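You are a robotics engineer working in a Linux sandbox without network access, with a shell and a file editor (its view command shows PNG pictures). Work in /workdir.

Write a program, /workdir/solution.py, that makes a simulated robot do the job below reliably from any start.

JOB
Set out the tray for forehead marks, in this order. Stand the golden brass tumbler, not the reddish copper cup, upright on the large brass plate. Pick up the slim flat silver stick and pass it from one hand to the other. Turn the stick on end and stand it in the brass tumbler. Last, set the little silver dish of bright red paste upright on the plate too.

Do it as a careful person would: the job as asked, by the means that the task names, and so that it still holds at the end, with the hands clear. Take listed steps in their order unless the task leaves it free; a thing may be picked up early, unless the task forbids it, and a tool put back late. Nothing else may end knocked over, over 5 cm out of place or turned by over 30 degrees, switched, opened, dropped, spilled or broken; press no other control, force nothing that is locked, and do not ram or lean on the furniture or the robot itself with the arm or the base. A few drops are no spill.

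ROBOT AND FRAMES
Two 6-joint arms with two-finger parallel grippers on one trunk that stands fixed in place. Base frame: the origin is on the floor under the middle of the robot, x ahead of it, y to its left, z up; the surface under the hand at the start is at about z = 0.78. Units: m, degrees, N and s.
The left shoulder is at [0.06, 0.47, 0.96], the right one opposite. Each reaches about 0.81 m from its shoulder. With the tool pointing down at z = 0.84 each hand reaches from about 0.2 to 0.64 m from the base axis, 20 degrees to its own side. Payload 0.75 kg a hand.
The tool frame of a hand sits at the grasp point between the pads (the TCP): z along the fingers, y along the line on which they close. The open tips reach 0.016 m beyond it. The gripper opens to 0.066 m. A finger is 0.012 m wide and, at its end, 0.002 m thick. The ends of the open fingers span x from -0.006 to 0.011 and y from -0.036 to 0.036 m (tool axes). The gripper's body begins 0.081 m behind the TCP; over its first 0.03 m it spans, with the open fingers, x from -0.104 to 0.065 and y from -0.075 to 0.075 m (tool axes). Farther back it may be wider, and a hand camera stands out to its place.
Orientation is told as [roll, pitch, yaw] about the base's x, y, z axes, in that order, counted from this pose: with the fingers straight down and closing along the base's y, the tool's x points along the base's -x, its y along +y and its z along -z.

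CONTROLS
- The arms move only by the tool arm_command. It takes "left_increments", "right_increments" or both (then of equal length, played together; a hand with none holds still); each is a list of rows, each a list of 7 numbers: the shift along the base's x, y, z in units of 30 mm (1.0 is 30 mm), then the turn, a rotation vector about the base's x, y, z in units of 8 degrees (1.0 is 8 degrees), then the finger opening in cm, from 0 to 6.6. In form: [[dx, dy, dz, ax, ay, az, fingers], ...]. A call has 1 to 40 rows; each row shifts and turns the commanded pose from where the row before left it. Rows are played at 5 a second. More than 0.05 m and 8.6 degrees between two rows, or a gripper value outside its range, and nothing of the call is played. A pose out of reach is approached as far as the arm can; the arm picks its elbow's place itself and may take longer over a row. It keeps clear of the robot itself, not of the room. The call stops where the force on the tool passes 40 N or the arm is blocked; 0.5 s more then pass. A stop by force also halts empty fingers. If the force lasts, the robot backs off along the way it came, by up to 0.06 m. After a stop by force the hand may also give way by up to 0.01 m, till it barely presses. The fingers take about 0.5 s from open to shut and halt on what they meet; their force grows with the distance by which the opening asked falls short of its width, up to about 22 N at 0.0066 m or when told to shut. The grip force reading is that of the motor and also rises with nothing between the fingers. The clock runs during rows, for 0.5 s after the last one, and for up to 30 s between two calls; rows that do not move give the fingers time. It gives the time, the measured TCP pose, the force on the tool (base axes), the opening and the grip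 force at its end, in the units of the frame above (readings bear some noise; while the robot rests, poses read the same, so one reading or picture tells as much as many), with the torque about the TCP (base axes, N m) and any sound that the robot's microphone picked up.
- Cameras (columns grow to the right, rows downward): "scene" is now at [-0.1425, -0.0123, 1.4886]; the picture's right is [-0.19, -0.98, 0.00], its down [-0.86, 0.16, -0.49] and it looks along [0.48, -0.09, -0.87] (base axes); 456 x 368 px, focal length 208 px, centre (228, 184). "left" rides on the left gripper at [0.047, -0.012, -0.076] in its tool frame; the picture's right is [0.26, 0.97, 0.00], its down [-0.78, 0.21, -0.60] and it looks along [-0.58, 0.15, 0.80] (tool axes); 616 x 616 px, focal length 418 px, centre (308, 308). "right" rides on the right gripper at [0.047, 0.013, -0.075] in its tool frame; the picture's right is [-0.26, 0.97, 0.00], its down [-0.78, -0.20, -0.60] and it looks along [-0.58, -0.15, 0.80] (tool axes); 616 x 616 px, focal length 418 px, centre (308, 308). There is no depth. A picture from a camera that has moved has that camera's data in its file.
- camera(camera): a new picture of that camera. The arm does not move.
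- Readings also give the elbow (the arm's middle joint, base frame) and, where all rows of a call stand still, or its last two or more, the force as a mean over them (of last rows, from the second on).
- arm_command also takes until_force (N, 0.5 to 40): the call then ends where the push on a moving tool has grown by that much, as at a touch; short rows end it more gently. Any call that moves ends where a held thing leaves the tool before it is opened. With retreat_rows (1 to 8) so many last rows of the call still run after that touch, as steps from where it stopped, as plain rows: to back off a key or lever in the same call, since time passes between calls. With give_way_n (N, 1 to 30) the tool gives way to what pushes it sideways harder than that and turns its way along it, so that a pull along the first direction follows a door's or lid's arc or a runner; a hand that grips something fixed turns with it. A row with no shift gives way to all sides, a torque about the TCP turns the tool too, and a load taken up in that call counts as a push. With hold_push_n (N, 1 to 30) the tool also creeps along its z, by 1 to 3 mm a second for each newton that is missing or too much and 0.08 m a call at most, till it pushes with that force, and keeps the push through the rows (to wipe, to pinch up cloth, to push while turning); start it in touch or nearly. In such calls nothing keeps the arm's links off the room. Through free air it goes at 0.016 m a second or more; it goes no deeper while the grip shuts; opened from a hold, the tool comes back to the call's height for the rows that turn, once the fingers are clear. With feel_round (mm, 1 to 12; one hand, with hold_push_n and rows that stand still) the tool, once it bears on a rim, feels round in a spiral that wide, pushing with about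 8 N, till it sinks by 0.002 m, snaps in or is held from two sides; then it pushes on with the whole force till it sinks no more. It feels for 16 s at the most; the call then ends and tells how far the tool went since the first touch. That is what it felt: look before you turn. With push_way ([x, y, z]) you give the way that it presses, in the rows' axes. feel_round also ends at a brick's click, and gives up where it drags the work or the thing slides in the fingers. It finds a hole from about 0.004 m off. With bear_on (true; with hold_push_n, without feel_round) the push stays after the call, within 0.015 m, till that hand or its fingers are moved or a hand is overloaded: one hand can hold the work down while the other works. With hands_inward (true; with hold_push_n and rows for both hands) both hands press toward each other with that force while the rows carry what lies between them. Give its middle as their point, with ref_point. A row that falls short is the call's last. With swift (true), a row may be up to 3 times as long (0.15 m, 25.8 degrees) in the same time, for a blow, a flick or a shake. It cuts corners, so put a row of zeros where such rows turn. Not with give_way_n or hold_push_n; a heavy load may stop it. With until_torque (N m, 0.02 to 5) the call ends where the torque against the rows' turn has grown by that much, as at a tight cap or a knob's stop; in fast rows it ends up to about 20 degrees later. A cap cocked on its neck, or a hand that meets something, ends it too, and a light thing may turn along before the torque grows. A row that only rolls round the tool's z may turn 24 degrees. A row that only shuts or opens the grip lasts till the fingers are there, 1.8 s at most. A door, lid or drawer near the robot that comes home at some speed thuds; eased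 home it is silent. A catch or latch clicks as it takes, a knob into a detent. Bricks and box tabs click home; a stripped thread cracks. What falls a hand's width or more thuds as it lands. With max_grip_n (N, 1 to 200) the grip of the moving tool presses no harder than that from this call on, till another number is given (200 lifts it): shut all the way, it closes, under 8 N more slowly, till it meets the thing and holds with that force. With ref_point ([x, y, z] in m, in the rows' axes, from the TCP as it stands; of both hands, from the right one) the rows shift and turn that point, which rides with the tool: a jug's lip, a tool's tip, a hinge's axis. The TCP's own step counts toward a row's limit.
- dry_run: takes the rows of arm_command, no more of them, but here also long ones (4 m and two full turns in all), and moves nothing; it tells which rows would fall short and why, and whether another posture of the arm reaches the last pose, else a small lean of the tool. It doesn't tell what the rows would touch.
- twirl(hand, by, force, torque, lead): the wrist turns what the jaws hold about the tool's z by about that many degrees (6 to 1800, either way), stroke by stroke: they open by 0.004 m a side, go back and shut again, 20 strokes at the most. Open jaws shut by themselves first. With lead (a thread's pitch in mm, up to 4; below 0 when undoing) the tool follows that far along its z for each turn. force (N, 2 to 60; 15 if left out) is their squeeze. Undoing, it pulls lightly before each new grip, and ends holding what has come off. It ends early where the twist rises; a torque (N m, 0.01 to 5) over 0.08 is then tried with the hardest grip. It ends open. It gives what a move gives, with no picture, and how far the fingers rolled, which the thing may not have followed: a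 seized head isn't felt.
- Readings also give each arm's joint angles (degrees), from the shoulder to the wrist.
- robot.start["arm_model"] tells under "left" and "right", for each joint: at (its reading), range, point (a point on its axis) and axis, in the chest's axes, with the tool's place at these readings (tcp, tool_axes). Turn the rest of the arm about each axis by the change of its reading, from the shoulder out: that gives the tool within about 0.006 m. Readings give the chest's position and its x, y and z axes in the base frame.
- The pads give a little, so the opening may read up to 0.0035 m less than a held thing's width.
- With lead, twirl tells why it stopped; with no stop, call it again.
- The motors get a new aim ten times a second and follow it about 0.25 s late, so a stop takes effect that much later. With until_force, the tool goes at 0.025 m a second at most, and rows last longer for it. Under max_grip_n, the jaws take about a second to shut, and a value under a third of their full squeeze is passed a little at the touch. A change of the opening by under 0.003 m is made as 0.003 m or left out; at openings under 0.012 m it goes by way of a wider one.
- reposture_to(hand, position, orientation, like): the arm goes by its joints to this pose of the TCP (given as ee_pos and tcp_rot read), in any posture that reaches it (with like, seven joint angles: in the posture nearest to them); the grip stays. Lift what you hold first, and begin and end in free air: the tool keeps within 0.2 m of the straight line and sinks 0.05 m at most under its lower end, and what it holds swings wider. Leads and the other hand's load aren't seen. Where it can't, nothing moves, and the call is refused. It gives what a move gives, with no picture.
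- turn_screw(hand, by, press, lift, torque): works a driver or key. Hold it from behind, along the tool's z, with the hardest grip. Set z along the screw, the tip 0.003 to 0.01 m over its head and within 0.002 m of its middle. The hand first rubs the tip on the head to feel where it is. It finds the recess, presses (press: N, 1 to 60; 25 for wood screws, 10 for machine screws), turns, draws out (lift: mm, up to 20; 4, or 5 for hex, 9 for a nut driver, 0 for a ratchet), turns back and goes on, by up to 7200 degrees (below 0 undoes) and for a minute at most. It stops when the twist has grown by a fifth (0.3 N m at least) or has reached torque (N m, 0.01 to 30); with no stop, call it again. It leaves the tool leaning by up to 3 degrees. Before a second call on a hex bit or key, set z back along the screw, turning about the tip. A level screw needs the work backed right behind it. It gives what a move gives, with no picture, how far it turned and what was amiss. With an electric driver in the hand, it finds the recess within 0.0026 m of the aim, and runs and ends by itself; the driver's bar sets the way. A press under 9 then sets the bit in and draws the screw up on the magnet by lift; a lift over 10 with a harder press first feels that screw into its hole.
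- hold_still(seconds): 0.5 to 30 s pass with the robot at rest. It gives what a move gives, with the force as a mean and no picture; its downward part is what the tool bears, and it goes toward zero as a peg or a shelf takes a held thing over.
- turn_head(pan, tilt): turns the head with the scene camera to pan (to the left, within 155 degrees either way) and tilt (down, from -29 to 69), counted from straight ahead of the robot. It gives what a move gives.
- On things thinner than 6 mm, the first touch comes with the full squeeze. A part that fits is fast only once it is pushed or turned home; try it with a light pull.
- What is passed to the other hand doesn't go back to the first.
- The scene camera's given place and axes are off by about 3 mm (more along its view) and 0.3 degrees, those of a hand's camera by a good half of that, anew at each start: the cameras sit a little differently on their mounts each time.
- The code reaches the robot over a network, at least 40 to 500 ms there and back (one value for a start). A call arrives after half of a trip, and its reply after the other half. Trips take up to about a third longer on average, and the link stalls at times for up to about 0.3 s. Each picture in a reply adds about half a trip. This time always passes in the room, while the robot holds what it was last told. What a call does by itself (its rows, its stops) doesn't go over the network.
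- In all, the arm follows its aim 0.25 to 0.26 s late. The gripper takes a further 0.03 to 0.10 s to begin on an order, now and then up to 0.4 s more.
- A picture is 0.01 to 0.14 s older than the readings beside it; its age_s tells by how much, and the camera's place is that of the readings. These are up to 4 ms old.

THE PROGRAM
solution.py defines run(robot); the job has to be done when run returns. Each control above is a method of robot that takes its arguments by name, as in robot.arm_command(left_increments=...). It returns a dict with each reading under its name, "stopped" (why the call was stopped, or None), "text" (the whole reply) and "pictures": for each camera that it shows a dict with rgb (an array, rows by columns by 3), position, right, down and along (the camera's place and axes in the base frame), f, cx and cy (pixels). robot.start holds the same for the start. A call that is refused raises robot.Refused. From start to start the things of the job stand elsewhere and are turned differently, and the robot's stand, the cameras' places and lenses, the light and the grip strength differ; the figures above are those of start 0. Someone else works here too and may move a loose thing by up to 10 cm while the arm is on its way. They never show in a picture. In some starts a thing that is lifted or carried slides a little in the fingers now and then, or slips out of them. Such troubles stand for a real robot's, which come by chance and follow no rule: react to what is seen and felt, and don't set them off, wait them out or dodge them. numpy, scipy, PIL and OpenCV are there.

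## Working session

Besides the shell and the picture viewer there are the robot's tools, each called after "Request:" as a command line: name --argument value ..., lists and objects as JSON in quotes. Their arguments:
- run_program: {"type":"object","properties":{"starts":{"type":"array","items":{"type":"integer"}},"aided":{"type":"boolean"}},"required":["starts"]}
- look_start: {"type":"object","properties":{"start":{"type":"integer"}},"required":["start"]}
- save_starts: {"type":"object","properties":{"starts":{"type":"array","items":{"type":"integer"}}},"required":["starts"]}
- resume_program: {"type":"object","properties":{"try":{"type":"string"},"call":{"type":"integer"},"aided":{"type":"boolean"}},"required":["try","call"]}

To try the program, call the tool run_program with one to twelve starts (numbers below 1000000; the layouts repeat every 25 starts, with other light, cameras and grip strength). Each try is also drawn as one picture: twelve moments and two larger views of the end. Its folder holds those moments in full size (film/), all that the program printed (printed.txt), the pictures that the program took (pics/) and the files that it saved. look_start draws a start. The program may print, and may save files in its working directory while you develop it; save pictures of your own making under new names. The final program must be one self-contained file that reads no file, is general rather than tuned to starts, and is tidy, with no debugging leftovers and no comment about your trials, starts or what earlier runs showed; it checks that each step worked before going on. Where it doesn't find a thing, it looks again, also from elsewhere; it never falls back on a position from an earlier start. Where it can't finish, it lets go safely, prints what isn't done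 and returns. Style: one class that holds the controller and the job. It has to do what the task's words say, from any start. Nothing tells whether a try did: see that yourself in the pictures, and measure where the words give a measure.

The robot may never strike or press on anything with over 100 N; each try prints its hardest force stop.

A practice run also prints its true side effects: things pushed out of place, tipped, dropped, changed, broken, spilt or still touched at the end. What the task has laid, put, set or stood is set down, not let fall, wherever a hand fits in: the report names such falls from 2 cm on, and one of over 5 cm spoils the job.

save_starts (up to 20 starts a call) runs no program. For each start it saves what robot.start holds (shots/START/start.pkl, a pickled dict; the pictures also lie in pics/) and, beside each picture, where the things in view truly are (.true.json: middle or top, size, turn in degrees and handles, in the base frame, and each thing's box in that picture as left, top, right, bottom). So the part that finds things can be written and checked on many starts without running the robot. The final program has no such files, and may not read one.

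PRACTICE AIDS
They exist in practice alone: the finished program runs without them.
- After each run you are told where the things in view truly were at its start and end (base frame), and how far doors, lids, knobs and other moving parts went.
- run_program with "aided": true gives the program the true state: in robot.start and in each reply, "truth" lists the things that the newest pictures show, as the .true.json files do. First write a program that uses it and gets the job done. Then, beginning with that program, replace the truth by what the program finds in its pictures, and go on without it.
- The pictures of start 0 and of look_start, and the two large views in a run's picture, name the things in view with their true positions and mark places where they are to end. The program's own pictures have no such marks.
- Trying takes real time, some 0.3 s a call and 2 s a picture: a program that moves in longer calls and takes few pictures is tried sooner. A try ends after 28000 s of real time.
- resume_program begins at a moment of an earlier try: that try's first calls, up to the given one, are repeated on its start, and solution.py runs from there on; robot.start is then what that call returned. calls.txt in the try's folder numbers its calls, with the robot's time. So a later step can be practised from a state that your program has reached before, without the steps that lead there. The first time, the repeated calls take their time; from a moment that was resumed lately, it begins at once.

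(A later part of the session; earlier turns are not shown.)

```bash
cd /workdir; cat dev/job.py
```

```text
FINGERTIPS = np.array([0.003, 0.0, 0.016])
SHOULDER = {"left": np.array([0.06, 0.47, 0.96]), "right": np.array([0.06, -0.47, 0.96])}
PARK = {"left": np.array([0.27, 0.27, 1.04]), "right": np.array([0.27, -0.27, 1.04])}
TIPS_TO_WRIST = 0.216
WRIST_REACH = 0.555
HANDOVER = np.array([-0.05, -0.14, 0.14])
PLATE_FLOOR = 0.005
CARRY_HEIGHT = 0.036
HEAD_DEPTH = 0.009
STICK_AXIS = 0.004
HEAD_TO_GRIP = 0.048
HANDOVER_APPROACH = ((0.05, 0.0, 0.035), (0.04, 0.03, 0.015), (0.04, -0.03, 0.015), (0.025, 0.0, 0.012),
                     (0.005, 0.0, 0.008), (-HEAD_DEPTH, 0.0, 0.008))
STICK_APPROACH = ((0.05, 0.09, 0.12, 180), (0.04, 0.035, 0.02, 9), (0.03, 0.012, 0.015, 9))


def posture(yaw, tilt=0.0):
    """Yaw, and lean of the fingers along x and y, for a hand that faces `yaw` and leans that way by `tilt`."""
    return np.r_[yaw, tilt * level(yaw)[:2]]


def orientation(angles):
    """Tool axes for a posture."""
    yaw, lean_x, lean_y = angles
    turn = Rotation.from_rotvec([lean_y, -lean_x, 0.0], degrees=True) * Rotation.from_euler("z", yaw, degrees=True)
    return turn.as_matrix() @ np.diag([-1.0, 1.0, -1.0])


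def heading_of(vector):
    return np.degrees(np.arctan2(vector[1], vector[0]))


def turn_between(first, second):
    return (second - first + 180) % 360 - 180


def apart(a, b):
    return np.linalg.norm((a - b)[:2])


def in_reach(hand, points, angles, gap):
    """Whether the arm, not nearly stretched, can hold the fingertips at all `points` and `gap` short of them."""
    backs = np.outer([TIPS_TO_WRIST, TIPS_TO_WRIST + gap], orientation(angles)[:, 2])
    wrists = np.reshape(points, (-1, 1, 3)) - backs
    return np.linalg.norm(wrists - SHOULDER[hand], axis=-1).max() < WRIST_REACH


def leaning_out(hand, point, angles, gap=0.0):
    """The posture, leaning away from the shoulder as far as it takes to reach."""
    outward = np.r_[0.0, level(heading_of(point - SHOULDER[hand]))[:2]]
    postures = [angles + extra * outward for extra in range(36)]
    return next((each for each in postures if in_reach(hand, point, each, gap)), postures[-1])


def leaning_ahead(hand, points, yaw, tilt, gap=0.0):
    """The posture with level fingertips that reaches and is nearest to this yaw and tilt."""
    changes = sorted(product(range(-60, 61, 5), range(0, 31, 2)), key=lambda change: abs(change[0]) + 3 * change[1])
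    postures = [posture(yaw + turn, tilt + extra) for turn, extra in changes]
    return next((each for each in postures if in_reach(hand, points, each, gap)), postures[0])


def meeting_point(sights, guess):
    """Where lines of sight cross, kept on the last of them."""
    across = [(np.eye(3) - np.outer(sight.ray, sight.ray), sight.origin) for sight in sights]
    across.append((0.015 * np.eye(3), guess))
    point = np.linalg.solve(sum(weight for weight, _ in across), sum(weight @ origin for weight, origin in across))
    last = sights[-1]
    return last.origin + last.ray * ((point - last.origin) @ last.ray)


def facing(hand, point, heading):
    """The upright posture nearest to `heading` that the wrist can turn to over `point`."""
    arm = heading_of(point - SHOULDER[hand])
    return posture(arm + np.clip(turn_between(arm, heading), -168, 168))


class Setback(Exception):
    """A step did not work out and has to be tried afresh."""


class TrayJob:
    def __init__(self, robot):
        self.robot = robot
        self.readings = robot.start
        self.angles = {hand: posture(0.0) for hand in SHOULDER}
        self.opening = {hand: OPEN for hand in SHOULDER}
        self.taken_from = {}
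        self.stick_head = None
        self.plate = None
        self.white = {name: white_point(picture["rgb"]) for name, picture in robot.start["pictures"].items()}
        self.mount = {hand: np.zeros(3) for hand in SHOULDER}
        for hand in SHOULDER:
            self.mount[hand] = camera_offset(self.view_of(hand, robot.start["pictures"][hand]), self.width(hand))[0]

    # Moving

    def position(self, hand):
        return np.array(self.readings[hand + "_ee_pos"])

    def rotation(self, hand):
        turn = Rotation.from_euler("xyz", self.readings[hand + "_tcp_rot"], degrees=True)
        return turn.as_matrix() @ orientation(posture(0.0))

    def width(self, hand):
        return self.readings[hand + "_grip_width"]

    def tips(self, hand):
        return self.position(hand) + self.rotation(hand) @ FINGERTIPS

    def from_tips(self, hand, point):
        """Where a point lies from the fingertips, in the tool's axes."""
        return (point - self.tips(hand)) @ self.rotation(hand)

    def rows(self, hand, steps):
        """Steps of (shift in m, turn in degrees) as the robot takes them."""
        rows = np.column_stack([np.array(steps) / np.repeat([0.03, 8], 3), np.full(len(steps), 100 * self.opening[hand])])
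        return {hand + "_increments": np.round(rows, 4).tolist()}

    def play(self, hand, steps):
        for first in range(0, len(steps), 40):
            self.readings = self.robot.arm_command(**self.rows(hand, steps[first:first + 40]))
            if self.readings["stopped"]:
                raise Setback(self.readings["stopped"])

    def move(self, hand, point, angles=None, gap=0.0, speed=0.15, tolerance=0.005):
        """Takes the fingertips straight to `gap` short of a point, then makes up for what the soft joints left."""
        angles = self.angles[hand] if angles is None else angles
        target = point - orientation(angles) @ (FINGERTIPS + [0, 0, gap])
        for _ in range(4):
            start, before = self.position(hand), self.angles[hand]
            askew = Rotation.from_matrix(self.rotation(hand) @ orientation(before).T).as_rotvec()
            turn = np.linalg.norm(angles - before) + np.degrees(np.linalg.norm(askew))
            count = int(np.ceil(1.5 * max(np.linalg.norm(target - start) / (0.2 * speed), turn / 8)))
            shares = np.linspace(0, 1, count + 1)
            shares = shares * shares * (3 - 2 * shares)
            turns = Rotation.from_rotvec(np.outer(1 - shares, askew)) * Rotation.from_matrix(
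                [orientation(before + share * (angles - before)) for share in shares])
            steps = np.column_stack([np.outer(np.diff(shares), target - start),
                                     (turns[1:] * turns[:-1].inv()).as_rotvec(degrees=True)])
            self.angles[hand] = angles
            self.play(hand, [*steps, np.zeros(6)])
            if np.linalg.norm(target - self.position(hand)) < tolerance:
                break

    def clear_of_robot(self, hand, point, angles):
        """The posture, leaning away from the robot's own body as far as it takes to get down to `point`."""
        for lean in range(0, 31, 5):
            leaning = angles - [0.0, lean, 0.0]
            axes = orientation(leaning)
            shift = point - [0.008, 0.0, 0.008] - axes @ FINGERTIPS - self.position(hand)
            turn = Rotation.from_matrix(axes @ self.rotation(hand).T).as_rotvec(degrees=True)
            rows = self.rows(hand, [np.r_[shift + 0.12 * UP, turn], np.r_[-0.12 * UP, 0, 0, 0]])
            if "robot's body" not in self.robot.dry_run(**rows)["text"]:
                break
        return leaning

    def grip(self, hand, opening):
        self.opening[hand] = opening
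        self.play(hand, np.zeros((4, 6)))

    def holds(self, hand):
        return self.width(hand) > self.opening[hand] + 0.002 and self.readings[hand + "_grasp_force"] > 5

    def touch_down(self, hand, travel, way=-UP):
        """Advances the hand in small steps till it bears on something, then eases off. False if it met nothing.

        Friction alone can stall the hand or raise the force reading, so a touch has to show in both.
        """
        step, start, behind, free = 0.0017, self.position(hand), 0.0, [5.0]
        for _ in range(int((travel + 0.03) / step)):
            before = self.position(hand)
            if (before - start) @ way > travel:
                break
            self.play(hand, [np.r_[step * way, 0, 0, 0], np.zeros(6)])
            lost, push = step - (self.position(hand) - before) @ way, self.readings[hand + "_force"][2]
            if lost < 0.3 * step:
                behind = 0.0
                free.append(push)
            elif push > 3:
                behind += lost
            if behind > 0.0026 and push > max(8.0, np.median(free[-5:]) + 3):
                self.play(hand, [np.r_[-(behind + 0.003) * way, 0, 0, 0]])
                return True
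        return False

    def take(self, hand, name, opening, least, most):
        """Closes the fingers, checks by their width what they met, and lifts it."""
        self.grip(hand, opening)
        if not (self.holds(hand) and least < self.width(hand) < most):
            self.grip(hand, min(OPEN, most + 0.015))
            raise Setback(f"the fingers did not get the {name}")
        self.taken_from[hand] = (self.tips(hand), self.angles[hand])
        self.move(hand, self.tips(hand) + CARRY_HEIGHT * UP, speed=0.06)
        self.check_hold(hand, name)

    def check_hold(self, hand, name):
        if not self.holds(hand):
            raise Setback(f"the {name} has slipped out")

    def withdraw(self, hand, opening):
        """Opens the fingers and draws them back along themselves."""
        self.grip(hand, opening)
        self.move(hand, self.tips(hand), gap=0.07, speed=0.07, tolerance=0.02)
        self.opening[hand] = OPEN

    def park(self, hand):
        here = self.tips(hand)
        if here[2] < 0.95:
            above = np.r_[here[:2], 0.97]
            self.move(hand, above, leaning_out(hand, above, self.angles[hand]), tolerance=0.025)
        if not self.holds(hand):
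            self.opening[hand] = OPEN
        self.move(hand, PARK[hand], posture(0.0), tolerance=0.03, speed=0.2)

    def put_back(self, hand):
        place, angles = self.taken_from[hand]
        self.move(hand, np.r_[self.tips(hand)[:2], max(self.tips(hand)[2], place[2] + CARRY_HEIGHT)])
        self.move(hand, np.r_[place[:2], self.tips(hand)[2]], angles, speed=0.08)
        self.move(hand, place + 0.02 * UP, speed=0.05)
        self.touch_down(hand, 0.12)
        self.withdraw(hand, min(OPEN, self.width(hand) + 0.02))

    def clear_away(self, keep_stick=False):
        """Sets down what the hands still hold, and parks them."""
        if not self.holds("left"):
            self.stick_head = None
        for hand in ("right", "left"):
            if self.holds(hand) and not (keep_stick and hand == "left" and self.stick_head is not None):
                self.put_back(hand)
            if np.linalg.norm(self.tips(hand) - PARK[hand]) > 0.05:
                self.park(hand)

    # Looking

    def view_of(self, camera, picture):
        if camera == "scene":
            return make_view(picture, self.white[camera])
        tool = (self.position(camera), self.rotation(camera))
        return make_view(picture, self.white[camera], tool, self.width(camera), self.mount[camera])

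    def look(self, camera):
        return self.view_of(camera, self.robot.camera(camera=camera)["pictures"][camera])

    def look_around(self, hand):
        """Pictures of this hand's side of the counter from one place after another, each with the spot it shows."""
        for x, y in ((0.34, 0.2), (0.45, 0.2), (0.24, 0.2), (0.34, 0.07), (0.34, 0.32), (0.47, 0.07)):
            spot = np.array([x, y if hand == "left" else -y, COUNTER])
            above = spot + [-0.08, 0.0, 0.25]
            self.move(hand, above, leaning_out(hand, above, posture(0.0)), tolerance=0.02)
            yield self.look(hand), spot

    def see(self, view, thing, near, half):
        """The rim of a round thing in one view, or None."""
        guess, score = spot_round(view, thing, near, half)
        if score < thing.least_score:
            return None
        doubts = (0.01, 0.05) if hasattr(view, "tool") else (0.002, 0.005)
        fit = fit_round(view, thing, guess, *doubts)
        return fit if fit.support > 0.35 else None

    def find(self, thing, hand):
        """The middle of a round thing's rim, from the head or else from an empty hand."""
        fit = self.see(self.look("scene"), thing, np.array([0.4, 0.05, COUNTER + thing.height]), 0.45)
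        if fit:
            return fit.centre
        for view, spot in self.look_around(hand):
            fit = self.see(view, thing, spot + thing.height * UP, 0.2)
            if fit:
                return fit.centre
        raise Setback(f"the {thing.name} is not to be seen")

    # The tumbler and the dish

    def close_in(self, hand, thing, rim, angles):
        """Brings the open fingertips to just over the rim, centred on it."""
        self.move(hand, np.r_[rim[:2], max(rim[2] + 0.07, 0.93)] - 0.03 * level(angles[0]), angles, tolerance=0.02)
        self.move(hand, rim, angles, 0.06, tolerance=0.012)
        gap, half = 0.06, 0.12
        for _ in range(10):
            fit = self.see(self.look(hand), thing, rim, half)
            if fit is None:
                raise Setback(f"the {thing.name} is not where it was")
            rim, half = fit.centre, 0.04
            off = self.from_tips(hand, rim)
            if gap < 0.01 and abs(off[0]) < 0.003 and abs(off[1]) < 0.0013:
                return rim
            if np.hypot(*off[:2]) < 0.4 * gap:
                gap = max(0.007, gap - 0.035)
            self.move(hand, rim, gap=gap, speed=0.08, tolerance=0.002 if gap < 0.01 else 0.005)
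        raise Setback(f"the fingers do not line up with the {thing.name}")

    def set_on_plate(self, hand, thing, goal, plate):
        """Carries a thing low to where the fingertips are at `goal`, following the plate if that has moved."""
        for _ in range(3):
            self.move(hand, goal + (CARRY_HEIGHT - PLATE_FLOOR) * UP, speed=0.08)
            fit = self.see(self.look("scene"), PLATE, plate, 0.12)
            if fit is None or apart(fit.centre, plate) < 0.008:
                break
            goal, plate = goal + (fit.centre - plate) * [1, 1, 0], fit.centre
        self.move(hand, goal + 0.015 * UP, speed=0.04, tolerance=0.003)
        if not self.touch_down(hand, 0.04):
            raise Setback(f"the {thing.name} did not meet the plate")
        self.check_hold(hand, thing.name)
        self.withdraw(hand, OPEN)

    def fetch(self, hand, thing, seen, plate, shift, angles):
        """Takes a round thing by its sides and stands it `shift` from the middle of the plate."""
        rim = self.close_in(hand, thing, seen, angles)
        self.move(hand, rim - thing.grip_depth * UP, speed=0.05, tolerance=0.003)
        if thing is DISH:
            self.touch_down(hand, 0.02)
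        # The hand's readings and the head camera disagree a little, and by about as much over the plate.
        bias = rim - seen if apart(rim, seen) < 0.015 else np.zeros(3)
        goal = np.r_[(plate + shift + bias)[:2], COUNTER + PLATE_FLOOR + thing.height] + self.tips(hand) - rim
        self.take(hand, thing.name, 0.046, 0.05, 0.063)
        self.set_on_plate(hand, thing, goal, plate)

    def place_tumbler(self):
        hand = "left"
        plate, tumbler = (self.find(thing, hand) for thing in (PLATE, TUMBLER))
        self.plate = plate if self.plate is None else self.plate
        yaw = heading_of(plate - SHOULDER[hand])
        shift = -0.042 * level(yaw)
        angles = leaning_ahead(hand, [plate + shift + 0.06 * UP, tumbler], yaw, 15.0, 0.07)
        self.fetch(hand, TUMBLER, tumbler, plate, shift, angles)

    def place_dish(self):
        hand = "right"
        plate, tumbler, dish = (self.find(thing, hand) for thing in (PLATE, TUMBLER, DISH))
        inward = heading_of(tumbler - plate)
        shift = -0.04 * level(inward)
        self.fetch(hand, DISH, dish, plate, shift, leaning_ahead(hand, [plate + shift, dish], inward - 35, 20.0, 0.07))

    # The stick

    def find_stick(self):
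        sticks = []
        for view, spot in self.look_around("right"):
            sticks.append(spot_stick(view, spot + STICK_AXIS * UP, 0.21, range(0, 360, 4)))
            if sticks[-1].score > 0.42:
                break
        stick = max(sticks, key=lambda found: found.score)
        if stick.score < 0.32:
            raise Setback("the stick is not to be seen")
        return stick

    def pick_stick(self):
        """Takes the stick across its middle in the right hand. Gives the place of its head from the fingertips."""
        hand, stick, stage = "right", self.find_stick(), 0
        for _ in range(7):
            self.opening[hand], gap, half, swing = STICK_APPROACH[stage]
            point = stick.head - HEAD_TO_GRIP * level(stick.heading)
            angles = leaning_out(hand, point, facing(hand, point, stick.heading), 0.09)
            if stage:
                angles = self.clear_of_robot(hand, point, angles)
            aim = point - 0.3 * gap * level(stick.heading)
            self.move(hand, aim, angles, gap, speed=0.1, tolerance=0.002 + gap / 10)
            before = stick
            stick = spot_stick(self.look(hand), before.head, half, before.heading + np.arange(-swing, swing + 1, 3))
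            if stick.score < (0.25 if stage else 0.3):
                raise Setback("the stick is not where it was")
            stage += apart(stick.head, before.head) < 0.035 and abs(turn_between(before.heading, stick.heading)) < 15
            if stage == len(STICK_APPROACH):
                break
        else:
            raise Setback("the fingers do not line up with the stick")
        roll = abs(self.rotation(hand)[2, 1])
        self.opening[hand] = 0.03 if roll < 0.1 else 0.014
        self.move(hand, stick.head - HEAD_TO_GRIP * level(stick.heading), gap=0.005, speed=0.03, tolerance=0.002)
        self.touch_down(hand, 0.03)
        head = self.from_tips(hand, np.r_[stick.head[:2], self.tips(hand)[2] + STICK_AXIS]) * [1, 0, 1]
        self.take(hand, "stick", 0.0, 0.002, 0.009)
        return head

    def pass_stick(self, head, place):
        """The left hand takes the head end-on from the right. Gives its place from the left fingertips."""
        taking = leaning_ahead("left", place, -75.0, 52.0)
        pitch = self.angles["right"][1:] @ level(self.angles["right"][0])[:2]
        offering = posture(taking[0] + 180, 90 - np.hypot(*taking[1:]) + pitch)
        self.move("right", self.tips("right") + 0.03 * UP, tolerance=0.02)
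        self.move("right", place - orientation(offering) @ head, offering, speed=0.1)
        self.check_hold("right", "stick")
        guess = head = self.tips("right") + self.rotation("right") @ head
        self.opening["left"] = 0.045
        sights = []
        for gap, aside, half in HANDOVER_APPROACH:
            self.move("left", head + aside * orientation(taking)[:, 1], taking, gap, speed=0.06 if sights else 0.15, tolerance=0.002)
            sights.append(spot_head(self.look("left"), head, half))
            if sights[-1].score < 0.2:
                raise Setback("the end of the stick is not to be seen")
            head = meeting_point(sights, guess)
        if abs(self.from_tips("left", head)[1]) > 0.002:
            self.move("left", head, gap=-HEAD_DEPTH, speed=0.03, tolerance=0.002)
        head = self.from_tips("left", head) * [1, 0, 1]
        self.grip("left", 0.0)
        if not self.holds("left"):
            self.withdraw("left", 0.045)
            raise Setback("the left hand missed the stick")
        self.taken_from["left"] = (place - 0.06 * UP, taking)
        self.withdraw("right", 0.03)
        self.park("right")
        self.check_hold("left", "stick")
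        return head

    def stand_stick(self, head, rim):
        hand = "left"
        angles = leaning_out(hand, rim, posture(heading_of(rim - SHOULDER[hand]), 6.0), 0.135)
        axes, tip = orientation(angles), head + [0.0, 0.0, STICK_BEYOND_HEAD]
        self.move(hand, np.r_[self.tips(hand)[:2], 0.98], tolerance=0.02)
        for _ in range(6):
            way = axes @ unit(tip - head)
            entry = rim - 0.05 * way * [1, 1, 0] - axes @ tip
            self.move(hand, entry - 0.03 * way, angles, speed=0.1, tolerance=0.004)
            self.check_hold(hand, "stick")
            view = self.look(hand)
            held = spot_tip(view, self.tips(hand) + self.rotation(hand) @ head)
            fit = self.see(view, TUMBLER, rim, 0.12)
            if fit is None:
                raise Setback("the tumbler is not where it was")
            change = apart(fit.centre, rim) + np.linalg.norm(self.from_tips(hand, held.tip) - tip)
            rim, tip = fit.centre, self.from_tips(hand, held.tip)
            if change < 0.006:
                break
        entry = rim - 0.05 * way * [1, 1, 0] - axes @ tip
        self.move(hand, entry - 0.012 * way, speed=0.05, tolerance=0.003)
        if self.touch_down(hand, 0.025, way):
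            raise Setback("the stick has met the tumbler's rim")
        self.look(hand)
        self.move(hand, entry + 0.06 * way, speed=0.05)
        self.touch_down(hand, 0.04, way)
        self.check_hold(hand, "stick")
        self.look(hand)
        self.withdraw(hand, self.width(hand) + 0.016)
        self.look(hand)

    def place_stick(self):
        rim = self.find(TUMBLER, "left") + PLATE_FLOOR * UP
        if self.stick_head is None:
            self.stick_head = self.pass_stick(self.pick_stick(), np.r_[self.plate[:2], COUNTER] + HANDOVER)
        self.stand_stick(self.stick_head, rim)

    # The job

    def on_plate(self, thing, hand):
        return apart(self.find(thing, hand), self.find(PLATE, hand)) < 0.065

    def stick_in_tumbler(self):
        hand = "left"
        rim = self.find(TUMBLER, hand)
        for turn in (0, 50, -50):
            yaw = heading_of(rim - SHOULDER[hand]) + turn
            above = rim + 0.1 * UP - 0.015 * level(yaw)
            self.move(hand, above, leaning_out(hand, above, posture(yaw)), tolerance=0.015)
            view = self.look(hand)
            fit = self.see(view, TUMBLER, rim, 0.04)
            if fit and silver_in_mouth(view, fit.centre) > 0.3:
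                return True
        return False

    def steps_that_hold(self, done):
        """How many of the first `done` steps are seen to hold."""
        checks = (lambda: self.on_plate(TUMBLER, "left"), self.stick_in_tumbler, lambda: self.on_plate(DISH, "right"))
        for count, check in enumerate(checks[:done]):
            holds = check()
            self.clear_away(keep_stick=True)
            if not holds:
                return count
        return done

    def run(self):
        steps = (self.place_tumbler, self.place_stick, self.place_dish)
        done, setbacks = 0, 0
        while done < len(steps) and setbacks < 10:
            try:
                self.clear_away(keep_stick=True)
                steps[done]()
                self.clear_away()
                tried, done = done + 1, self.steps_that_hold(done + 1)
                if done < tried:
                    raise Setback("the tray does not look as it should")
            except (Setback, self.robot.Refused) as setback:
                print(f"Setback: {setback}")
                setbacks += 1
        self.clear_away()
        if done < len(steps):
            print("Not done:", steps[done].__name__)


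def run(robot):
    TrayJob(robot).run()
```

```bash
cd /workdir; cat dev/vis.py
```

```text
from itertools import product
from types import SimpleNamespace

import cv2
import numpy as np
from scipy.ndimage import gaussian_filter1d, map_coordinates
from scipy.optimize import least_squares
from scipy.spatial.transform import Rotation

UP = np.array([0.0, 0.0, 1.0])
COUNTER = 0.78
OPEN = 0.066
STICK_BEYOND_HEAD = 0.1

PLATE = SimpleNamespace(name="plate", radius=0.1143, height=0.0225, least_score=0.45)
TUMBLER = SimpleNamespace(name="tumbler", radius=0.0285, foot=0.0237, height=0.092, least_score=0.6, grip_depth=0.02)
DISH = SimpleNamespace(name="dish", radius=0.0257, height=0.011, least_score=0.45, grip_depth=0.002)

FINGER_OUTLINE = np.array([[[0.0079, 0.0026, 0.0162], [0.0125, 0.0114, -0.0056]],
                           [[0.0080, -0.0001, 0.0156], [-0.0016, -0.0003, 0.0152]],
                           [[-0.0010, -0.0003, 0.0166], [-0.0087, 0.0018, -0.0054]]])
FINGER_HULL = np.array([[0.009, -0.001, 0.017], [-0.003, -0.001, 0.017], [0.009, 0.003, 0.017],
                        [0.022, -0.001, -0.045], [0.022, 0.026, -0.045],
                        [-0.024, 0.003, -0.060], [-0.024, 0.026, -0.060]])


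def unit(v):
    return v / np.linalg.norm(v, axis=-1, keepdims=True)


def level(heading):
    heading = np.radians(heading)
    return np.stack([np.cos(heading), np.sin(heading), np.zeros_like(heading)], axis=-1)


def ramp(x, zero, one):
    return np.clip((x - zero) / (one - zero), 0.0, 1.0)


def project(view, points):
    """Pixel (column, row) of points in the base frame."""
    local = (np.asarray(points) - view.origin) @ view.axes.T
    return local[..., :2] / np.maximum(local[..., 2:], 1e-3) * view.f + view.centre


def sample(image, pixels):
    return map_coordinates(image, [pixels[..., 1], pixels[..., 0]], order=1, mode="nearest")


def visible(view, pixels):
    return map_coordinates(view.free, [pixels[..., 1], pixels[..., 0]], order=0, cval=0) > 0


def from_above(view, image, middle, half, cell):
    """The picture as a map of the level plane through `middle`: columns along x, rows along y."""
    corner = middle - [half, half, 0.0] - view.origin
    camera = np.array([[view.f, 0, view.centre[0]], [0, view.f, view.centre[1]], [0, 0, 1]])
    to_pixels = camera @ view.axes @ np.column_stack([[cell, 0, 0], [0, cell, 0], corner])
    size = int(2 * half / cell) + 1
    blur = 0.35 * cell * view.f / np.linalg.norm(middle - view.origin)
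    flags = cv2.WARP_INVERSE_MAP | cv2.INTER_LINEAR
    ahead = np.add.outer(np.arange(size) * to_pixels[2, 1], np.arange(size) * to_pixels[2, 0]) > -to_pixels[2, 2]
    seen = cv2.warpPerspective(view.free, to_pixels, (size, size), flags=flags) * ahead
    return cv2.warpPerspective(cv2.GaussianBlur(image, (0, 0), blur), to_pixels, (size, size), flags=flags), seen


def white_point(rgb):
    """Colour of the pale, neutral counter that fills much of a picture."""
    pixels = rgb[::4, ::4].reshape(-1, 3).astype(np.float32)
    top, low = pixels.max(axis=1), pixels.min(axis=1)
    pale = (low > 0.68 * top) & (top < 250)
    return np.median(pixels[pale & (top >= np.percentile(top[pale], 65))], axis=0)


def colour_maps(rgb):
    hue, saturation, _ = cv2.split(cv2.cvtColor(cv2.GaussianBlur(rgb, (0, 0), 0.7), cv2.COLOR_RGB2HSV))
    hue = (hue + 180) % 360 - 180
    brass = ramp(hue, 17, 26) * ramp(hue, 72, 62) * ramp(saturation, 0.18, 0.34)
    red = ramp(hue, -24, -14) * ramp(hue, 14, 8) * ramp(saturation, 0.3, 0.5)
    return brass, red, ramp(saturation, 0.42, 0.28)


def edge_points(view, channel, pixels, normals, reach):
    """For each pixel, the steepest rise of `channel` along its normal, and whether it can be trusted."""
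    offsets = np.linspace(-reach, reach, 2 * int(2 * reach) + 1)
    profile = sample(channel, pixels[:, None] + offsets[:, None] * normals[:, None])
    rise = gaussian_filter1d(profile, max(1.6, reach / 4), axis=1, order=1, mode="nearest")
    best = rise.argmax(axis=1)
    found = pixels + offsets[best, None] * normals
    strength = rise.max(axis=1)
    good = (best > 0) & (best < len(offsets) - 1) & visible(view, found + 2 * normals) & visible(view, found - 2 * normals)
    return found, good & (strength > 0.2 * np.median(strength))


def ring_mean(view, image, middle, half, cell, inner, outer):
    """Map of the mean of `image` over a level ring round each place; NaN where too little of it shows."""
    top, seen = from_above(view, image, middle, half + outer, cell)
    steps = np.arange(-int(outer / cell), int(outer / cell) + 1) * cell
    radius = np.hypot(*np.meshgrid(steps, steps))
    kernel = ((radius >= inner) & (radius <= outer)).astype(np.float32)
    kernel /= kernel.sum()
    total, share = (cv2.filter2D(m.astype(np.float32), -1, kernel) for m in (top * seen, seen))
    mean = np.where(share > 0.3, total / np.maximum(share, 0.01), np.nan)
    first = int(round(outer / cell))
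    size = int(2 * half / cell) + 1
    return mean[first:first + size, first:first + size]


def spot_round(view, thing, near, half):
    """Best match for a round thing's rim within `half` of `near`, at the height of `near`."""
    cell = thing.radius / 14
    half = round(half / cell) * cell + 1e-6

    def mean(image, inner, outer, below=0.0):
        return ring_mean(view, image, near - below * UP, half, cell, inner * thing.radius, outer * thing.radius)

    if thing is PLATE:
        score = mean(view.brass, 0.78, 0.95) - mean(view.brass, 1.07, 1.21)
    elif thing is DISH:
        score = mean(view.red, 0.0, 0.86) - mean(view.red, 1.14, 1.5)
    else:
        shade = view.log[..., 1] + view.log[..., 2]
        mouth = (mean(shade, 1.14, 1.36) - mean(shade, 0.0, 0.86)) / 2
        score = np.minimum(mouth, 1.5) * mean(view.brass, 0.0, 0.57, below=0.025)
    score = cv2.GaussianBlur(np.nan_to_num(score), (0, 0), 1.0)
    row, column = np.unravel_index(score.argmax(), score.shape)
    return near + [column * cell - half, row * cell - half, 0.0], score.max()


def circle(centre, lean, radius, count=96):
    angles = np.linspace(0, 2 * np.pi, count, endpoint=False)
    flat = radius * np.column_stack([np.cos(angles), np.sin(angles), np.zeros(count)])
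    return centre + Rotation.from_rotvec([lean[0], lean[1], 0.0]).apply(flat)


def fit_round(view, thing, guess, height_doubt, lean_doubt):
    """Fits the rim to the picture's edges. Gives its centre, its lean and the share of it that fitted."""
    red, green, blue = cv2.split(view.log)
    channel = {"plate": blue - red, "tumbler": blue, "dish": green - red}[thing.name]
    state = np.r_[guess, 0.0, 0.0]
    size = view.f * thing.radius / np.linalg.norm(guess - view.origin)
    for reach in (0.2, 0.14, 0.08, 0.04, 0.03):
        reach = max(2.0, reach * size * (0.6 if thing is PLATE else 1.0))
        pixels = project(view, circle(state[:3], state[3:], thing.radius))
        along = np.roll(pixels, -1, axis=0) - np.roll(pixels, 1, axis=0)
        normals = unit(along[:, ::-1] * [-1, 1])
        found, good = edge_points(view, channel, pixels, normals, reach)

        def misses(x):
            return np.sum((project(view, circle(x[:3], x[3:], thing.radius)) - found) * normals, axis=1)[good]

        def residuals(x):
            scaled = misses(x) / (0.25 * reach)
            robust = np.sign(scaled) * np.sqrt(np.log1p(scaled ** 2))
            return np.r_[0.5 * robust, (x[:3] - guess) / [0.05, 0.05, height_doubt], x[3:] / lean_doubt]

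        state = least_squares(residuals, state, x_scale=[1, 1, 1, 30, 30], method="lm").x
    fitted = np.abs(misses(state)) < max(1.0, 0.02 * size)
    return SimpleNamespace(centre=state[:3], lean=state[3:], support=fitted.sum() / len(good),
                           shown=visible(view, pixels).mean(), found=found[good])


def finger_points(points, side, opening):
    return (points + [0.0, opening / 2, 0.0]) * [1, side, 1]


def make_view(picture, white, tool=None, opening=None, mount=np.zeros(3)):
    rgb = picture["rgb"].astype(np.float32) / white
    view = SimpleNamespace(origin=np.array(picture["position"], float), f=picture["f"], rgb=rgb,
                           axes=np.array([picture[k] for k in ("right", "down", "along")], float),
                           centre=np.array([picture["cx"], picture["cy"]]) - 0.5,
                           log=np.log(rgb + 0.06), free=np.ones(rgb.shape[:2], np.float32))
    view.brass, view.red, view.grey = colour_maps(rgb)
    view.glare = cv2.blur((picture["rgb"][..., 0] > 240).astype(np.float32), (3, 3))
    if tool is not None:
        view.tcp, view.tool = tool
        view.origin += view.tool @ mount
        for side in (-1, 1):
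            outline = project(view, view.tcp + finger_points(FINGER_HULL, side, opening) @ view.tool.T)
            cv2.fillConvexPoly(view.free, cv2.convexHull(outline.astype(np.int32)), 0.0)
    return view


def camera_offset(view, opening):
    """How far the hand camera sits from its stated place (tool axes), from the outline of the fingers."""
    steps = np.linspace(0.15, 0.9, 12)[:, None]
    points, ahead = [], []
    for side in (-1, 1):
        for start, end in finger_points(FINGER_OUTLINE, side, opening):
            points.append(start + steps * (end - start))
            ahead.append(points[-1] + 0.05 * (end - start))
    points, ahead = np.vstack(points), np.vstack(ahead)

    def pixels(local, offset):
        return project(view, view.tcp + (local - offset) @ view.tool.T)

    whole = SimpleNamespace(free=np.ones_like(view.free))
    offset = np.zeros(3)
    normals = unit((pixels(ahead, offset) - pixels(points, offset))[:, ::-1] * [-1, 1])
    normals *= np.repeat([1, -1, -1, -1, 1, 1], len(steps))[:, None]
    for reach in (20, 12, 6, 3):
        found, good = edge_points(whole, view.log[..., 0], pixels(points, offset), normals, reach)

        def misses(x):
            return np.r_[np.sum((pixels(points, x) - found) * normals, axis=1)[good], x / 0.002]

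        offset = least_squares(misses, offset, loss="cauchy", f_scale=reach / 4, x_scale=0.001).x
    return offset, found, good, normals, points


def turned(image, degrees):
    """A square map turned about its middle so that the direction `degrees` runs along the columns."""
    middle = (len(image) - 1) / 2
    return cv2.warpAffine(image, cv2.getRotationMatrix2D((middle, middle), degrees, 1.0), image.shape[:2])


def sharp_edges(image):
    """Strength, up to 1, of the edges that run along the rows; soft shadows are left out."""
    slope = cv2.GaussianBlur(cv2.Sobel(image, cv2.CV_32F, 0, 1, ksize=1) / 2, (0, 0), sigmaX=1.5, sigmaY=0.3)
    return np.tanh(np.abs(slope - 0.8 * cv2.blur(slope, (1, 5))) / 0.05)


def stick_scores(image, grey, seen):
    """How well each cell of a millimetre map does as the head of a stick that lies to the left of it.

    Silver can be lighter or darker than the counter, so the match goes by edges: along the shaft and all round
    the head, with even ground on both sides.
    """
    seen = (cv2.erode(seen, np.ones((7, 7))) > 0.9).astype(np.float32)
    size, pad = len(image), 125
    area, shade, silver, along, across = (cv2.integral(np.pad(m * seen, pad), sdepth=cv2.CV_32F) for m in (
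        seen, image, grey, sharp_edges(image), sharp_edges(image.T).T))

    def mean(table, left, right, top, bottom):
        x0, x1, y0, y1 = (slice(pad + k, pad + k + size) for k in (left, right + 1, top, bottom + 1))
        total, count = (t[y1, x1] - t[y0, x1] - t[y1, x0] + t[y0, x0] for t in (table, area))
        return total / (count + 0.06 * (right + 1 - left) * (bottom + 1 - top))

    quiet, busy = np.sort([mean(along, -92, -12, -11, -7), mean(along, -92, -12, 7, 11)], axis=0)
    clutter = 0.7 * quiet + 0.3 * busy
    dim, core, light = mean(shade, -80, -20, -8, -6), mean(shade, -80, -20, -1, 1), mean(shade, -80, -20, 6, 8)
    shaft = np.minimum.reduce([mean(along, end, end + 27, -3, 3) for end in (-36, -64, -92)])
    shaft -= np.maximum(clutter, mean(along, -119, -108, -2, 2) - 0.2) + np.maximum(np.abs(light - dim) - 0.12, 0)
    shaft += np.clip(core - (dim + light) / 2, -0.15, 0.15)
    sides = [mean(along, -5, 5, -6, -4), mean(along, -5, 5, 4, 6), mean(across, 5, 8, -4, 4),
             (mean(across, -8, -5, -5, -3) + mean(across, -8, -5, 3, 5)) / 2]
    head = (np.min(sides, axis=0) + np.mean(sides, axis=0)) / 2 - clutter
    return np.sqrt(np.clip(shaft, 0, 0.7) * np.clip(head, 0, 0.7)) * (0.5 + 0.5 * mean(silver, -92, 5, -3, 3))


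def spot_stick(view, near, half, headings):
    """Best match for the lying stick with its head within `half` of `near` and pointing along one of `headings`."""
    top, seen = from_above(view, np.dstack([view.log[..., 1], view.grey]), near, half + 0.12, 0.001)
    top = np.dstack([top, seen]).astype(np.float32)
    x, y = np.meshgrid(*[(np.arange(len(top)) - (len(top) - 1) / 2) * 0.001] * 2)
    best = SimpleNamespace(score=-1.0)
    for heading in headings:
        scores = np.where(np.hypot(x, y) <= half, stick_scores(*cv2.split(turned(top, heading))), -1.0)
        place = np.unravel_index(scores.argmax(), scores.shape)
        if scores[place] > best.score:
            head = near + x[place] * level(heading) + y[place] * level(heading + 90)
            best = SimpleNamespace(score=scores[place], head=head, heading=heading)
    return best


def stands_out(view):
    """Map of what is neither the dark gripper nor the plain wall behind it."""
    grey = cv2.GaussianBlur(view.log[..., 1], (0, 0), 1.0)
    small = grey[4::8, 4::8]
    lit = np.where(small > np.percentile(small, 80) - 0.55, small, np.nan)
    windows = np.lib.stride_tricks.sliding_window_view(np.pad(lit, 8, constant_values=np.nan), (17, 17))
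    wall = np.ma.median(np.ma.masked_invalid(windows.reshape(*small.shape, -1)), axis=-1).filled(small.max())
    excess = grey - cv2.resize(wall.astype(np.float32), grey.shape[::-1])
    return np.maximum(ramp(excess, 0.03, 0.14), 0.5 * ramp(excess, -0.06, -0.14) * ramp(excess, -0.5, -0.35))


def spot_head(view, near, half):
    """The ray to the free end of the stick in the other hand, sought within `half` of `near`, and its score."""
    scale = view.f / ((near - view.origin) @ view.axes[2])
    radius = int(0.012 * scale)
    distance = np.hypot(*np.meshgrid(*[np.arange(-radius, radius + 1) / scale] * 2))
    inside, around = ramp(distance, 0.007, 0.005), ramp(distance, 0.007, 0.009) * ramp(distance, 0.012, 0.01)
    scores = cv2.filter2D(stands_out(view).astype(np.float32), -1, inside / inside.sum() - around / around.sum())
    pixels = np.dstack(np.meshgrid(*map(np.arange, scores.shape[::-1])))
    scores[np.linalg.norm(pixels - project(view, near), axis=-1) > half * scale] = -1
    pixel = pixels[np.unravel_index(scores.argmax(), scores.shape)]
    return SimpleNamespace(origin=view.origin, ray=unit(np.r_[(pixel - view.centre) / view.f, 1] @ view.axes),
                           score=scores.max(), pixel=pixel)


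def spot_tip(view, head):
    """Where the tip of the stick is that the camera's own hand holds by its `head`, and how well its edges fit."""
    slope_x, slope_y = (cv2.GaussianBlur(cv2.Sobel(view.rgb[..., 2], cv2.CV_32F, *order, ksize=1) / 2, (0, 0), 1.0)
                        for order in ((1, 0), (0, 1)))
    sideways, endways = (np.tanh(np.abs(slope) / 0.025) for slope in (slope_x, slope_y))
    pitch, swing, shift = (grid.ravel() for grid in np.meshgrid(
        np.arange(-0.3, 0.3, 0.012), np.arange(-0.16, 0.16, 0.008), np.arange(-0.002, 0.0021, 0.001)))
    ways = unit(np.column_stack([pitch, swing, np.ones_like(pitch)])) @ view.tool.T
    heads = head + np.outer(shift, view.tool[:, 1])

    def mean(image, distances, offsets):
        points = heads[:, None, None] + ways[:, None, None] * distances[:, None, None]
        return sample(image, project(view, points + np.outer(offsets, view.tool[:, 1]))).mean(axis=(1, 2))

    def sides(distances):
        return np.minimum(mean(sideways, distances, [-0.0028]), mean(sideways, distances, [0.0028]))

    scores = (sides(np.linspace(0.025, 0.07, 10)) + sides(np.linspace(0.07, 0.097, 8))
              - sides(np.linspace(0.118, 0.16, 8)) + mean(endways, np.array([0.108]), [-0.001, 0.0, 0.001])) / 3
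    best = scores.argmax()
    return SimpleNamespace(tip=heads[best] + STICK_BEYOND_HEAD * ways[best], score=scores[best])


def silver_in_mouth(view, rim):
    """How well a silver spot as large as the stick's head shows against the brass at the tumbler's mouth."""
    silver = (view.grey * ramp(view.rgb[..., 0], 0.2, 0.35) * (1 - view.glare)).astype(np.float32)
    spot, around = (ring_mean(view, silver, rim + 0.006 * UP, 0.028, 0.001, *radii) for radii in ((0, 0.004), (0.01, 0.014)))
    return np.nan_to_num(spot - 1.5 * around).max()


def lying_outline(view, poses, grow):
    """Pixels round both sides and ends of a lying tumbler, for poses of (x, y, z, heading of its mouth, rise)."""
    middles, axes = poses[:, :3], unit(level(poses[:, 3]) + poses[:, 4:] * UP)
    side = unit(np.cross(axes, middles - view.origin))
    depth = np.cross(side, axes)
    shares = np.linspace(-0.85, 0.85, 8)[:, None, None]

    def radius(share):
        return (TUMBLER.radius + TUMBLER.foot + share * (TUMBLER.radius - TUMBLER.foot)) / 2 + grow

    parts = []
    for sign in (-1, 1):
        parts.append(middles + shares * TUMBLER.height / 2 * axes + sign * radius(shares) * side)
        end = middles + sign * (TUMBLER.height / 2 + grow) * axes
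        ray = end - view.origin
        bulge = -sign * np.sign(np.sum(depth * ray, axis=1) * np.sum(axes * ray, axis=1))[:, None] * depth
        parts.append(end + radius(sign) * (shares * side + np.sqrt(1 - shares ** 2) * bulge))
    return project(view, np.array(parts))


def spot_lying(view, near, half):
    """Best match for the tumbler lying on its side within `half` of `near`, by the contrast all round it."""
    pixel = np.linalg.norm(near - view.origin) / view.f
    colours = cv2.split(cv2.GaussianBlur(view.log, (0, 0), 0.6))

    def scores(poses, band):
        inner, outer = (lying_outline(view, poses, grow) for grow in (-band, band))
        contrast = sum(np.abs(sample(colour, outer) - sample(colour, inner)) for colour in colours)
        parts = (np.tanh(contrast / 0.7) * visible(view, outer)).mean(axis=1)
        body = sample(view.brass, lying_outline(view, poses, -0.01)).mean(axis=(0, 1))
        return (parts.mean(axis=0) + parts.min(axis=0)) / 2 * ramp(body, 0.2, 0.6)

    def refined(pose):
        moves = np.array(list(product((-1, 0, 1), repeat=5))) * [1, 1, 1 if pixel < 0.001 else 0, 1200, 30]
        for step in np.geomspace(0.003, 0.0004, 14):
            poses = pose + step * moves
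            fits = scores(poses, max(1.5 * step, pixel)) - ((poses[:, 2] - near[2]) / 0.1) ** 2 - 0.1 * poses[:, 4] ** 2
            pose = poses[fits.argmax()]
        return SimpleNamespace(middle=pose[:3], heading=pose[3], rise=pose[4], score=fits.max())

    offsets = np.arange(-half, half, 0.006)
    places = near + np.array(list(product(offsets, offsets, [0.0])))
    brass = sample(cv2.GaussianBlur(view.brass, (0, 0), 0.01 / pixel), project(view, places))
    places = places[brass >= min(0.5, brass.max())]
    poses = np.array([[*place, heading, 0.05] for place in places for heading in range(0, 360, 10)])
    coarse = np.concatenate([scores(some, 0.004) for some in np.array_split(poses, 20)])
    starts = [poses[index] + [0, 0, 0, turn, 0] for index in np.argsort(-coarse)[:4] for turn in (0, 180)]
    return max(map(refined, starts), key=lambda found: found.score)
```

```bash
cd /workdir; cat dev/build.py dev/sab.py dev/dbg.py dev/ed.py dev/show.py dev/crop.py dev/idx.py dev/ly.py dev/probe.py
```

```text
import sys
s=open('/workdir/dev/vis.py').read()+'\n\n'+open('/workdir/dev/job.py').read()
if 'dbg' in sys.argv: s+=open('/workdir/dev/dbg.py').read()
for a in sys.argv[1:]:
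    if a.endswith('.py'): s+='\n'+open('/workdir/dev/'+a).read()
    if '=' in a: s+='\n'+a+'\n'
open('/workdir/solution.py','w').write(s); compile(s,'solution.py','exec')

# ---- practice only: lay the tumbler down first ----
_job_run = TrayJob.run
def _sab(self):
    hand = "left"
    plate, tumbler = (self.find(thing, hand) for thing in (PLATE, TUMBLER))
    rng = np.random.default_rng(int(abs(self.robot.start['left_ee_pos'][0]) * 1e4) + SEED)
    yaw = heading_of(plate - SHOULDER[hand])
    self.plate = plate; self.tumbler_home = tumbler
    rim = self.close_in(hand, TUMBLER, tumbler, posture(yaw, 10.0))
    self.move(hand, rim - 0.02 * UP, speed=0.05, tolerance=0.003)
    self.take(hand, 'tumbler', 0.046, 0.05, 0.063)
    way = unit((tumbler - plate) * [1, 1, 0])
    kind = KINDS[rng.integers(len(KINDS))]
    if kind == 0: spot, t, y = plate + 0.03 * way, 60, yaw + rng.uniform(-70, 70)
    if kind == 1: spot, t, y = plate + 0.1 * way, 60, yaw + rng.uniform(-70, 70)
    if kind == 2: spot, t, y = plate + 0.19 * way, 60, yaw + rng.uniform(-50, 50)
    if kind == 3: spot, t, y = plate + 0.17 * way, -25, yaw + rng.uniform(-60, 40)
    if kind == 4: spot, t, y = plate + rng.uniform(.08, .125) * way, 10, yaw
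    print('sabotage', kind, round(y))
    self.move(hand, np.r_[spot[:2], 0.89], posture(y, t), tolerance=.01)
    self.grip(hand, OPEN)
    self.move(hand, np.r_[spot[:2], 0.97], tolerance=.02)
    self.park(hand)
def w(self):
    try: _sab(self)
    except Setback as e: print('sab', e); self.clear_away()
    if DATA:
        self.look('scene')
        t = [np.array(t['centre']) for t in _LAST['truth'] if t['name'] == 'brass tumbler'][0]
        for i, _ in zip(range(4), self.look_around('left')): pass
        for y in (-50, 20):
            p = t + 0.13 * UP - 0.03 * level(y)
            self.move('left', p, leaning_out('left', p, posture(y)), tolerance=.01); self.look('left')
    else: _job_run(self)
TrayJob.run = w


# ---- development logging (not part of the final program) ----
import pickle, sys, traceback, builtins
np.set_printoptions(precision=4, suppress=True, linewidth=200)
_LOG = []; _TXT = []
def _say(*a): _TXT.append(' '.join(str(x) for x in a))
def print(*a): _say('PRINT', *a); builtins.print('#%d' % _N[0], _who(), *[str(x)[:90] if 'Setback:' in str(x)[:9] else x for x in a])
def _who(n=2):
    f = sys._getframe(n); names = []
    while f and len(names) < 3:
        if f.f_code.co_name not in ('w', 'look', 'play', '<listcomp>'): names.append(f.f_code.co_name)
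        f = f.f_back
    return '<'.join(names[:2])
def _fmt(r):
    if isinstance(r, SimpleNamespace):
        return '{' + ' '.join(f'{k}={_fmt(v)}' for k, v in vars(r).items() if k not in ('found',) and np.size(v) < 5) + '}'
    if isinstance(r, (float, np.floating)): return '%.3f' % r
    if isinstance(r, tuple): return '(' + ', '.join(_fmt(x) for x in r) + ')'
    return str(r)
def _wrapf(name):
    if name not in globals(): return
    f = globals()[name]
    def w(*a, **k):
        r = f(*a, **k); _say('     ', name, getattr(a[1], 'name', ''), _fmt(r))
        if _LOG: _LOG[-1].setdefault('fits', []).append((name, pickle.loads(pickle.dumps(a[1:])), pickle.loads(pickle.dumps(r))))
        return r
    globals()[name] = w
for _n in ('spot_round', 'fit_round', 'spot_stick', 'spot_head', 'fit_head', 'spot_tip', 'spot_lying', 'silver_in_mouth'): _wrapf(_n)
_view_of = TrayJob.view_of
def w(self, camera, picture):
    v = _view_of(self, camera, picture)
    h = camera != 'scene'
    _LOG.append(dict(camera=camera, who=_who(), pic={k: x for k, x in picture.items() if k != 'rgb'}, png=cv2.imencode('.png', picture['rgb'][..., ::-1])[1], white=self.white[camera],
                     tool=(v.tcp, v.tool) if h else None, opening=self.width(camera) if h else None, mount=self.mount[camera] if h else np.zeros(3),
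                     truth=_LAST.get('truth'), readings={k: x for k, x in self.readings.items() if k not in ('pictures', 'text')}))
    _say('  PIC', len(_LOG) - 1, camera, _who()); return v
TrayJob.view_of = w
_play = TrayJob.play
def w(self, hand, steps, *a, **k):
    try: _play(self, hand, steps, *a, **k)
    finally:
        r = self.readings
        _say('#%d %.0f' % (_N[0], r['clock']), hand[0], _who(), len(steps), np.round(np.sum(steps, axis=0)[:3] * 1e3, 1), '->', np.round(self.position(hand) * 1e3, 1), 'w%.1f' % (self.width(hand) * 1e3), 'g', r[hand + '_grasp_force'], 'F', r[hand + '_force'], r['stopped'] or '',
              *[l for l in r['text'].split('\n') if not l.startswith(('left', 'right', 'clock', 'chest', 'head', 'stopped', 'truth'))])
TrayJob.play = w
_LAST = {}; _N = [0]
class _Robot:
    def __init__(self, robot): self._r = robot; self.start = robot.start; self.Refused = robot.Refused; _LAST.update(robot.start)
    def __getattr__(self, n):
        def call(**k):
            _N[0] += 1; r = getattr(self._r, n)(**k); _LAST.update(r); return r
        return call
_run = run
def run(robot):
    try: _run(_Robot(robot))
    except Exception: print(traceback.format_exc()[-600:])
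    finally: pickle.dump(_LOG, open('log.pkl', 'wb')); open('dbg.txt', 'w').write('\n'.join(_TXT) + '\n')
class Ed:
    def __init__(s,f): s.f=f; s.t=open(f).read()
    def rep(s,a,b):
        assert s.t.count(a)==1,(s.t.count(a),a)
        s.t=s.t.replace(a,b)
    def between(s,a,b,new):
        i=s.t.index(a); j=s.t.index(b,i) if b else len(s.t)
        s.t=s.t[:i]+new+s.t[j:]
    def save(s): open(s.f,'w').write(s.t)
# show.py size cols run:idx,idx ...
from common import *
size,cols=int(sys.argv[1]),int(sys.argv[2]); ims=[];lab=[]
for a in sys.argv[3:]:
    r,ix=a.split(':'); L=runlog(r)
    for i in ix.split(','):
        im=img(L[int(i)])
        if im.shape[0]<400: im=im[20:260,108:348]
        ims.append(cv2.resize(im,(size,size),interpolation=cv2.INTER_AREA if im.shape[0]>size else cv2.INTER_CUBIC)); lab.append(r+':'+i)
cv2.imwrite('/workdir/dev/m.png',mont(ims,cols,lab))
# crop.py x0 y0 size out cols run:idx,...
from common import *
x0,y0,n,size,cols=map(int,sys.argv[1:6]); ims=[];lab=[]
for a in sys.argv[6:]:
    r,ix=a.split(':'); L=runlog(r)
    for i in ix.split(','):
        ims.append(cv2.resize(img(L[int(i)])[y0:y0+n,x0:x0+n],(size,size),interpolation=cv2.INTER_AREA if n>size else cv2.INTER_CUBIC)); lab.append(r.split('start')[-1]+':'+i)
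cv2.imwrite('/workdir/dev/m.png',mont(ims,cols,lab))
# idx.py run who which : index args for pictures taken by `who` (which: -1 last, 0 first, a all)
import sys,glob,re
out=[]
for d in sorted(glob.glob('/workdir/runs/'+sys.argv[1]+'*'),key=lambda s:int(s.split('start')[-1])):
    ix=re.findall(r'PIC (\d+) \w+ '+sys.argv[2],open(d+'/dbg.txt').read())
    if ix: out.append(d.split('/')[-1]+':'+(','.join(ix) if sys.argv[3]=='a' else ix[int(sys.argv[3])]))
print(*out)
from common import *
import vis,time
from multiprocessing import Pool
def one(a):
    r,k=a; L=runlog(r); e=L[k]; v=view(e)
    t=[t for x in L[k:]+L[:k][::-1] for t in x['truth'] if t['name']=='brass tumbler'][0]; c=np.array(t['centre'])
    t0=time.process_time()
    f=vis.spot_lying(v,np.array([.38,.13,.81]),.26) if e['camera']=='scene' else vis.spot_lying(v,np.r_[c[:2]+.01,.81],.05)
    im=img(e); P=vis.lying_outline(v,np.array([[*f.middle,f.heading,f.rise]]),0)[:,:,0]
    u=vis.project(v,c); h=40 if e['camera']=='scene' else 170; s=110/h
    im=cv2.warpAffine(im,np.array([[s,0,110-s*u[0]],[0,s,110-s*u[1]]]),(220,220),flags=cv2.INTER_CUBIC)
    dots(im,(P[:3]-u)*s+110); dots(im,(P[3]-u)*s+110,(0,0,255),2)
    return im,'%s:%d %.2f'%(r[9:],k,f.score),'%s %d sc%.2f err %s hd %.0f rise %.2f tilt %d %.0fs'%(r,k,f.score,np.round((f.middle-c)*1e3).astype(int),f.heading%360,f.rise,t['tilt'],time.process_time()-t0)
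A=[(r,int(i)) for a in sys.argv[1:] for r,ix in [a.split(':')] for i in ix.split(',')]
R=Pool(4).map(one,A)
print('\n'.join(r[2] for r in R)); cv2.imwrite('m.png',mont([r[0] for r in R],6,[r[1] for r in R]))
import sys
s=open('/workdir/dev/vis.py').read()+'\n\n'+open('/workdir/dev/job.py').read()
s=s.replace('def run(robot):\n    TrayJob(robot).run()\n','')+open(sys.argv[1]).read()
open('/workdir/solution.py','w').write(s); compile(s,'solution.py','exec')
```

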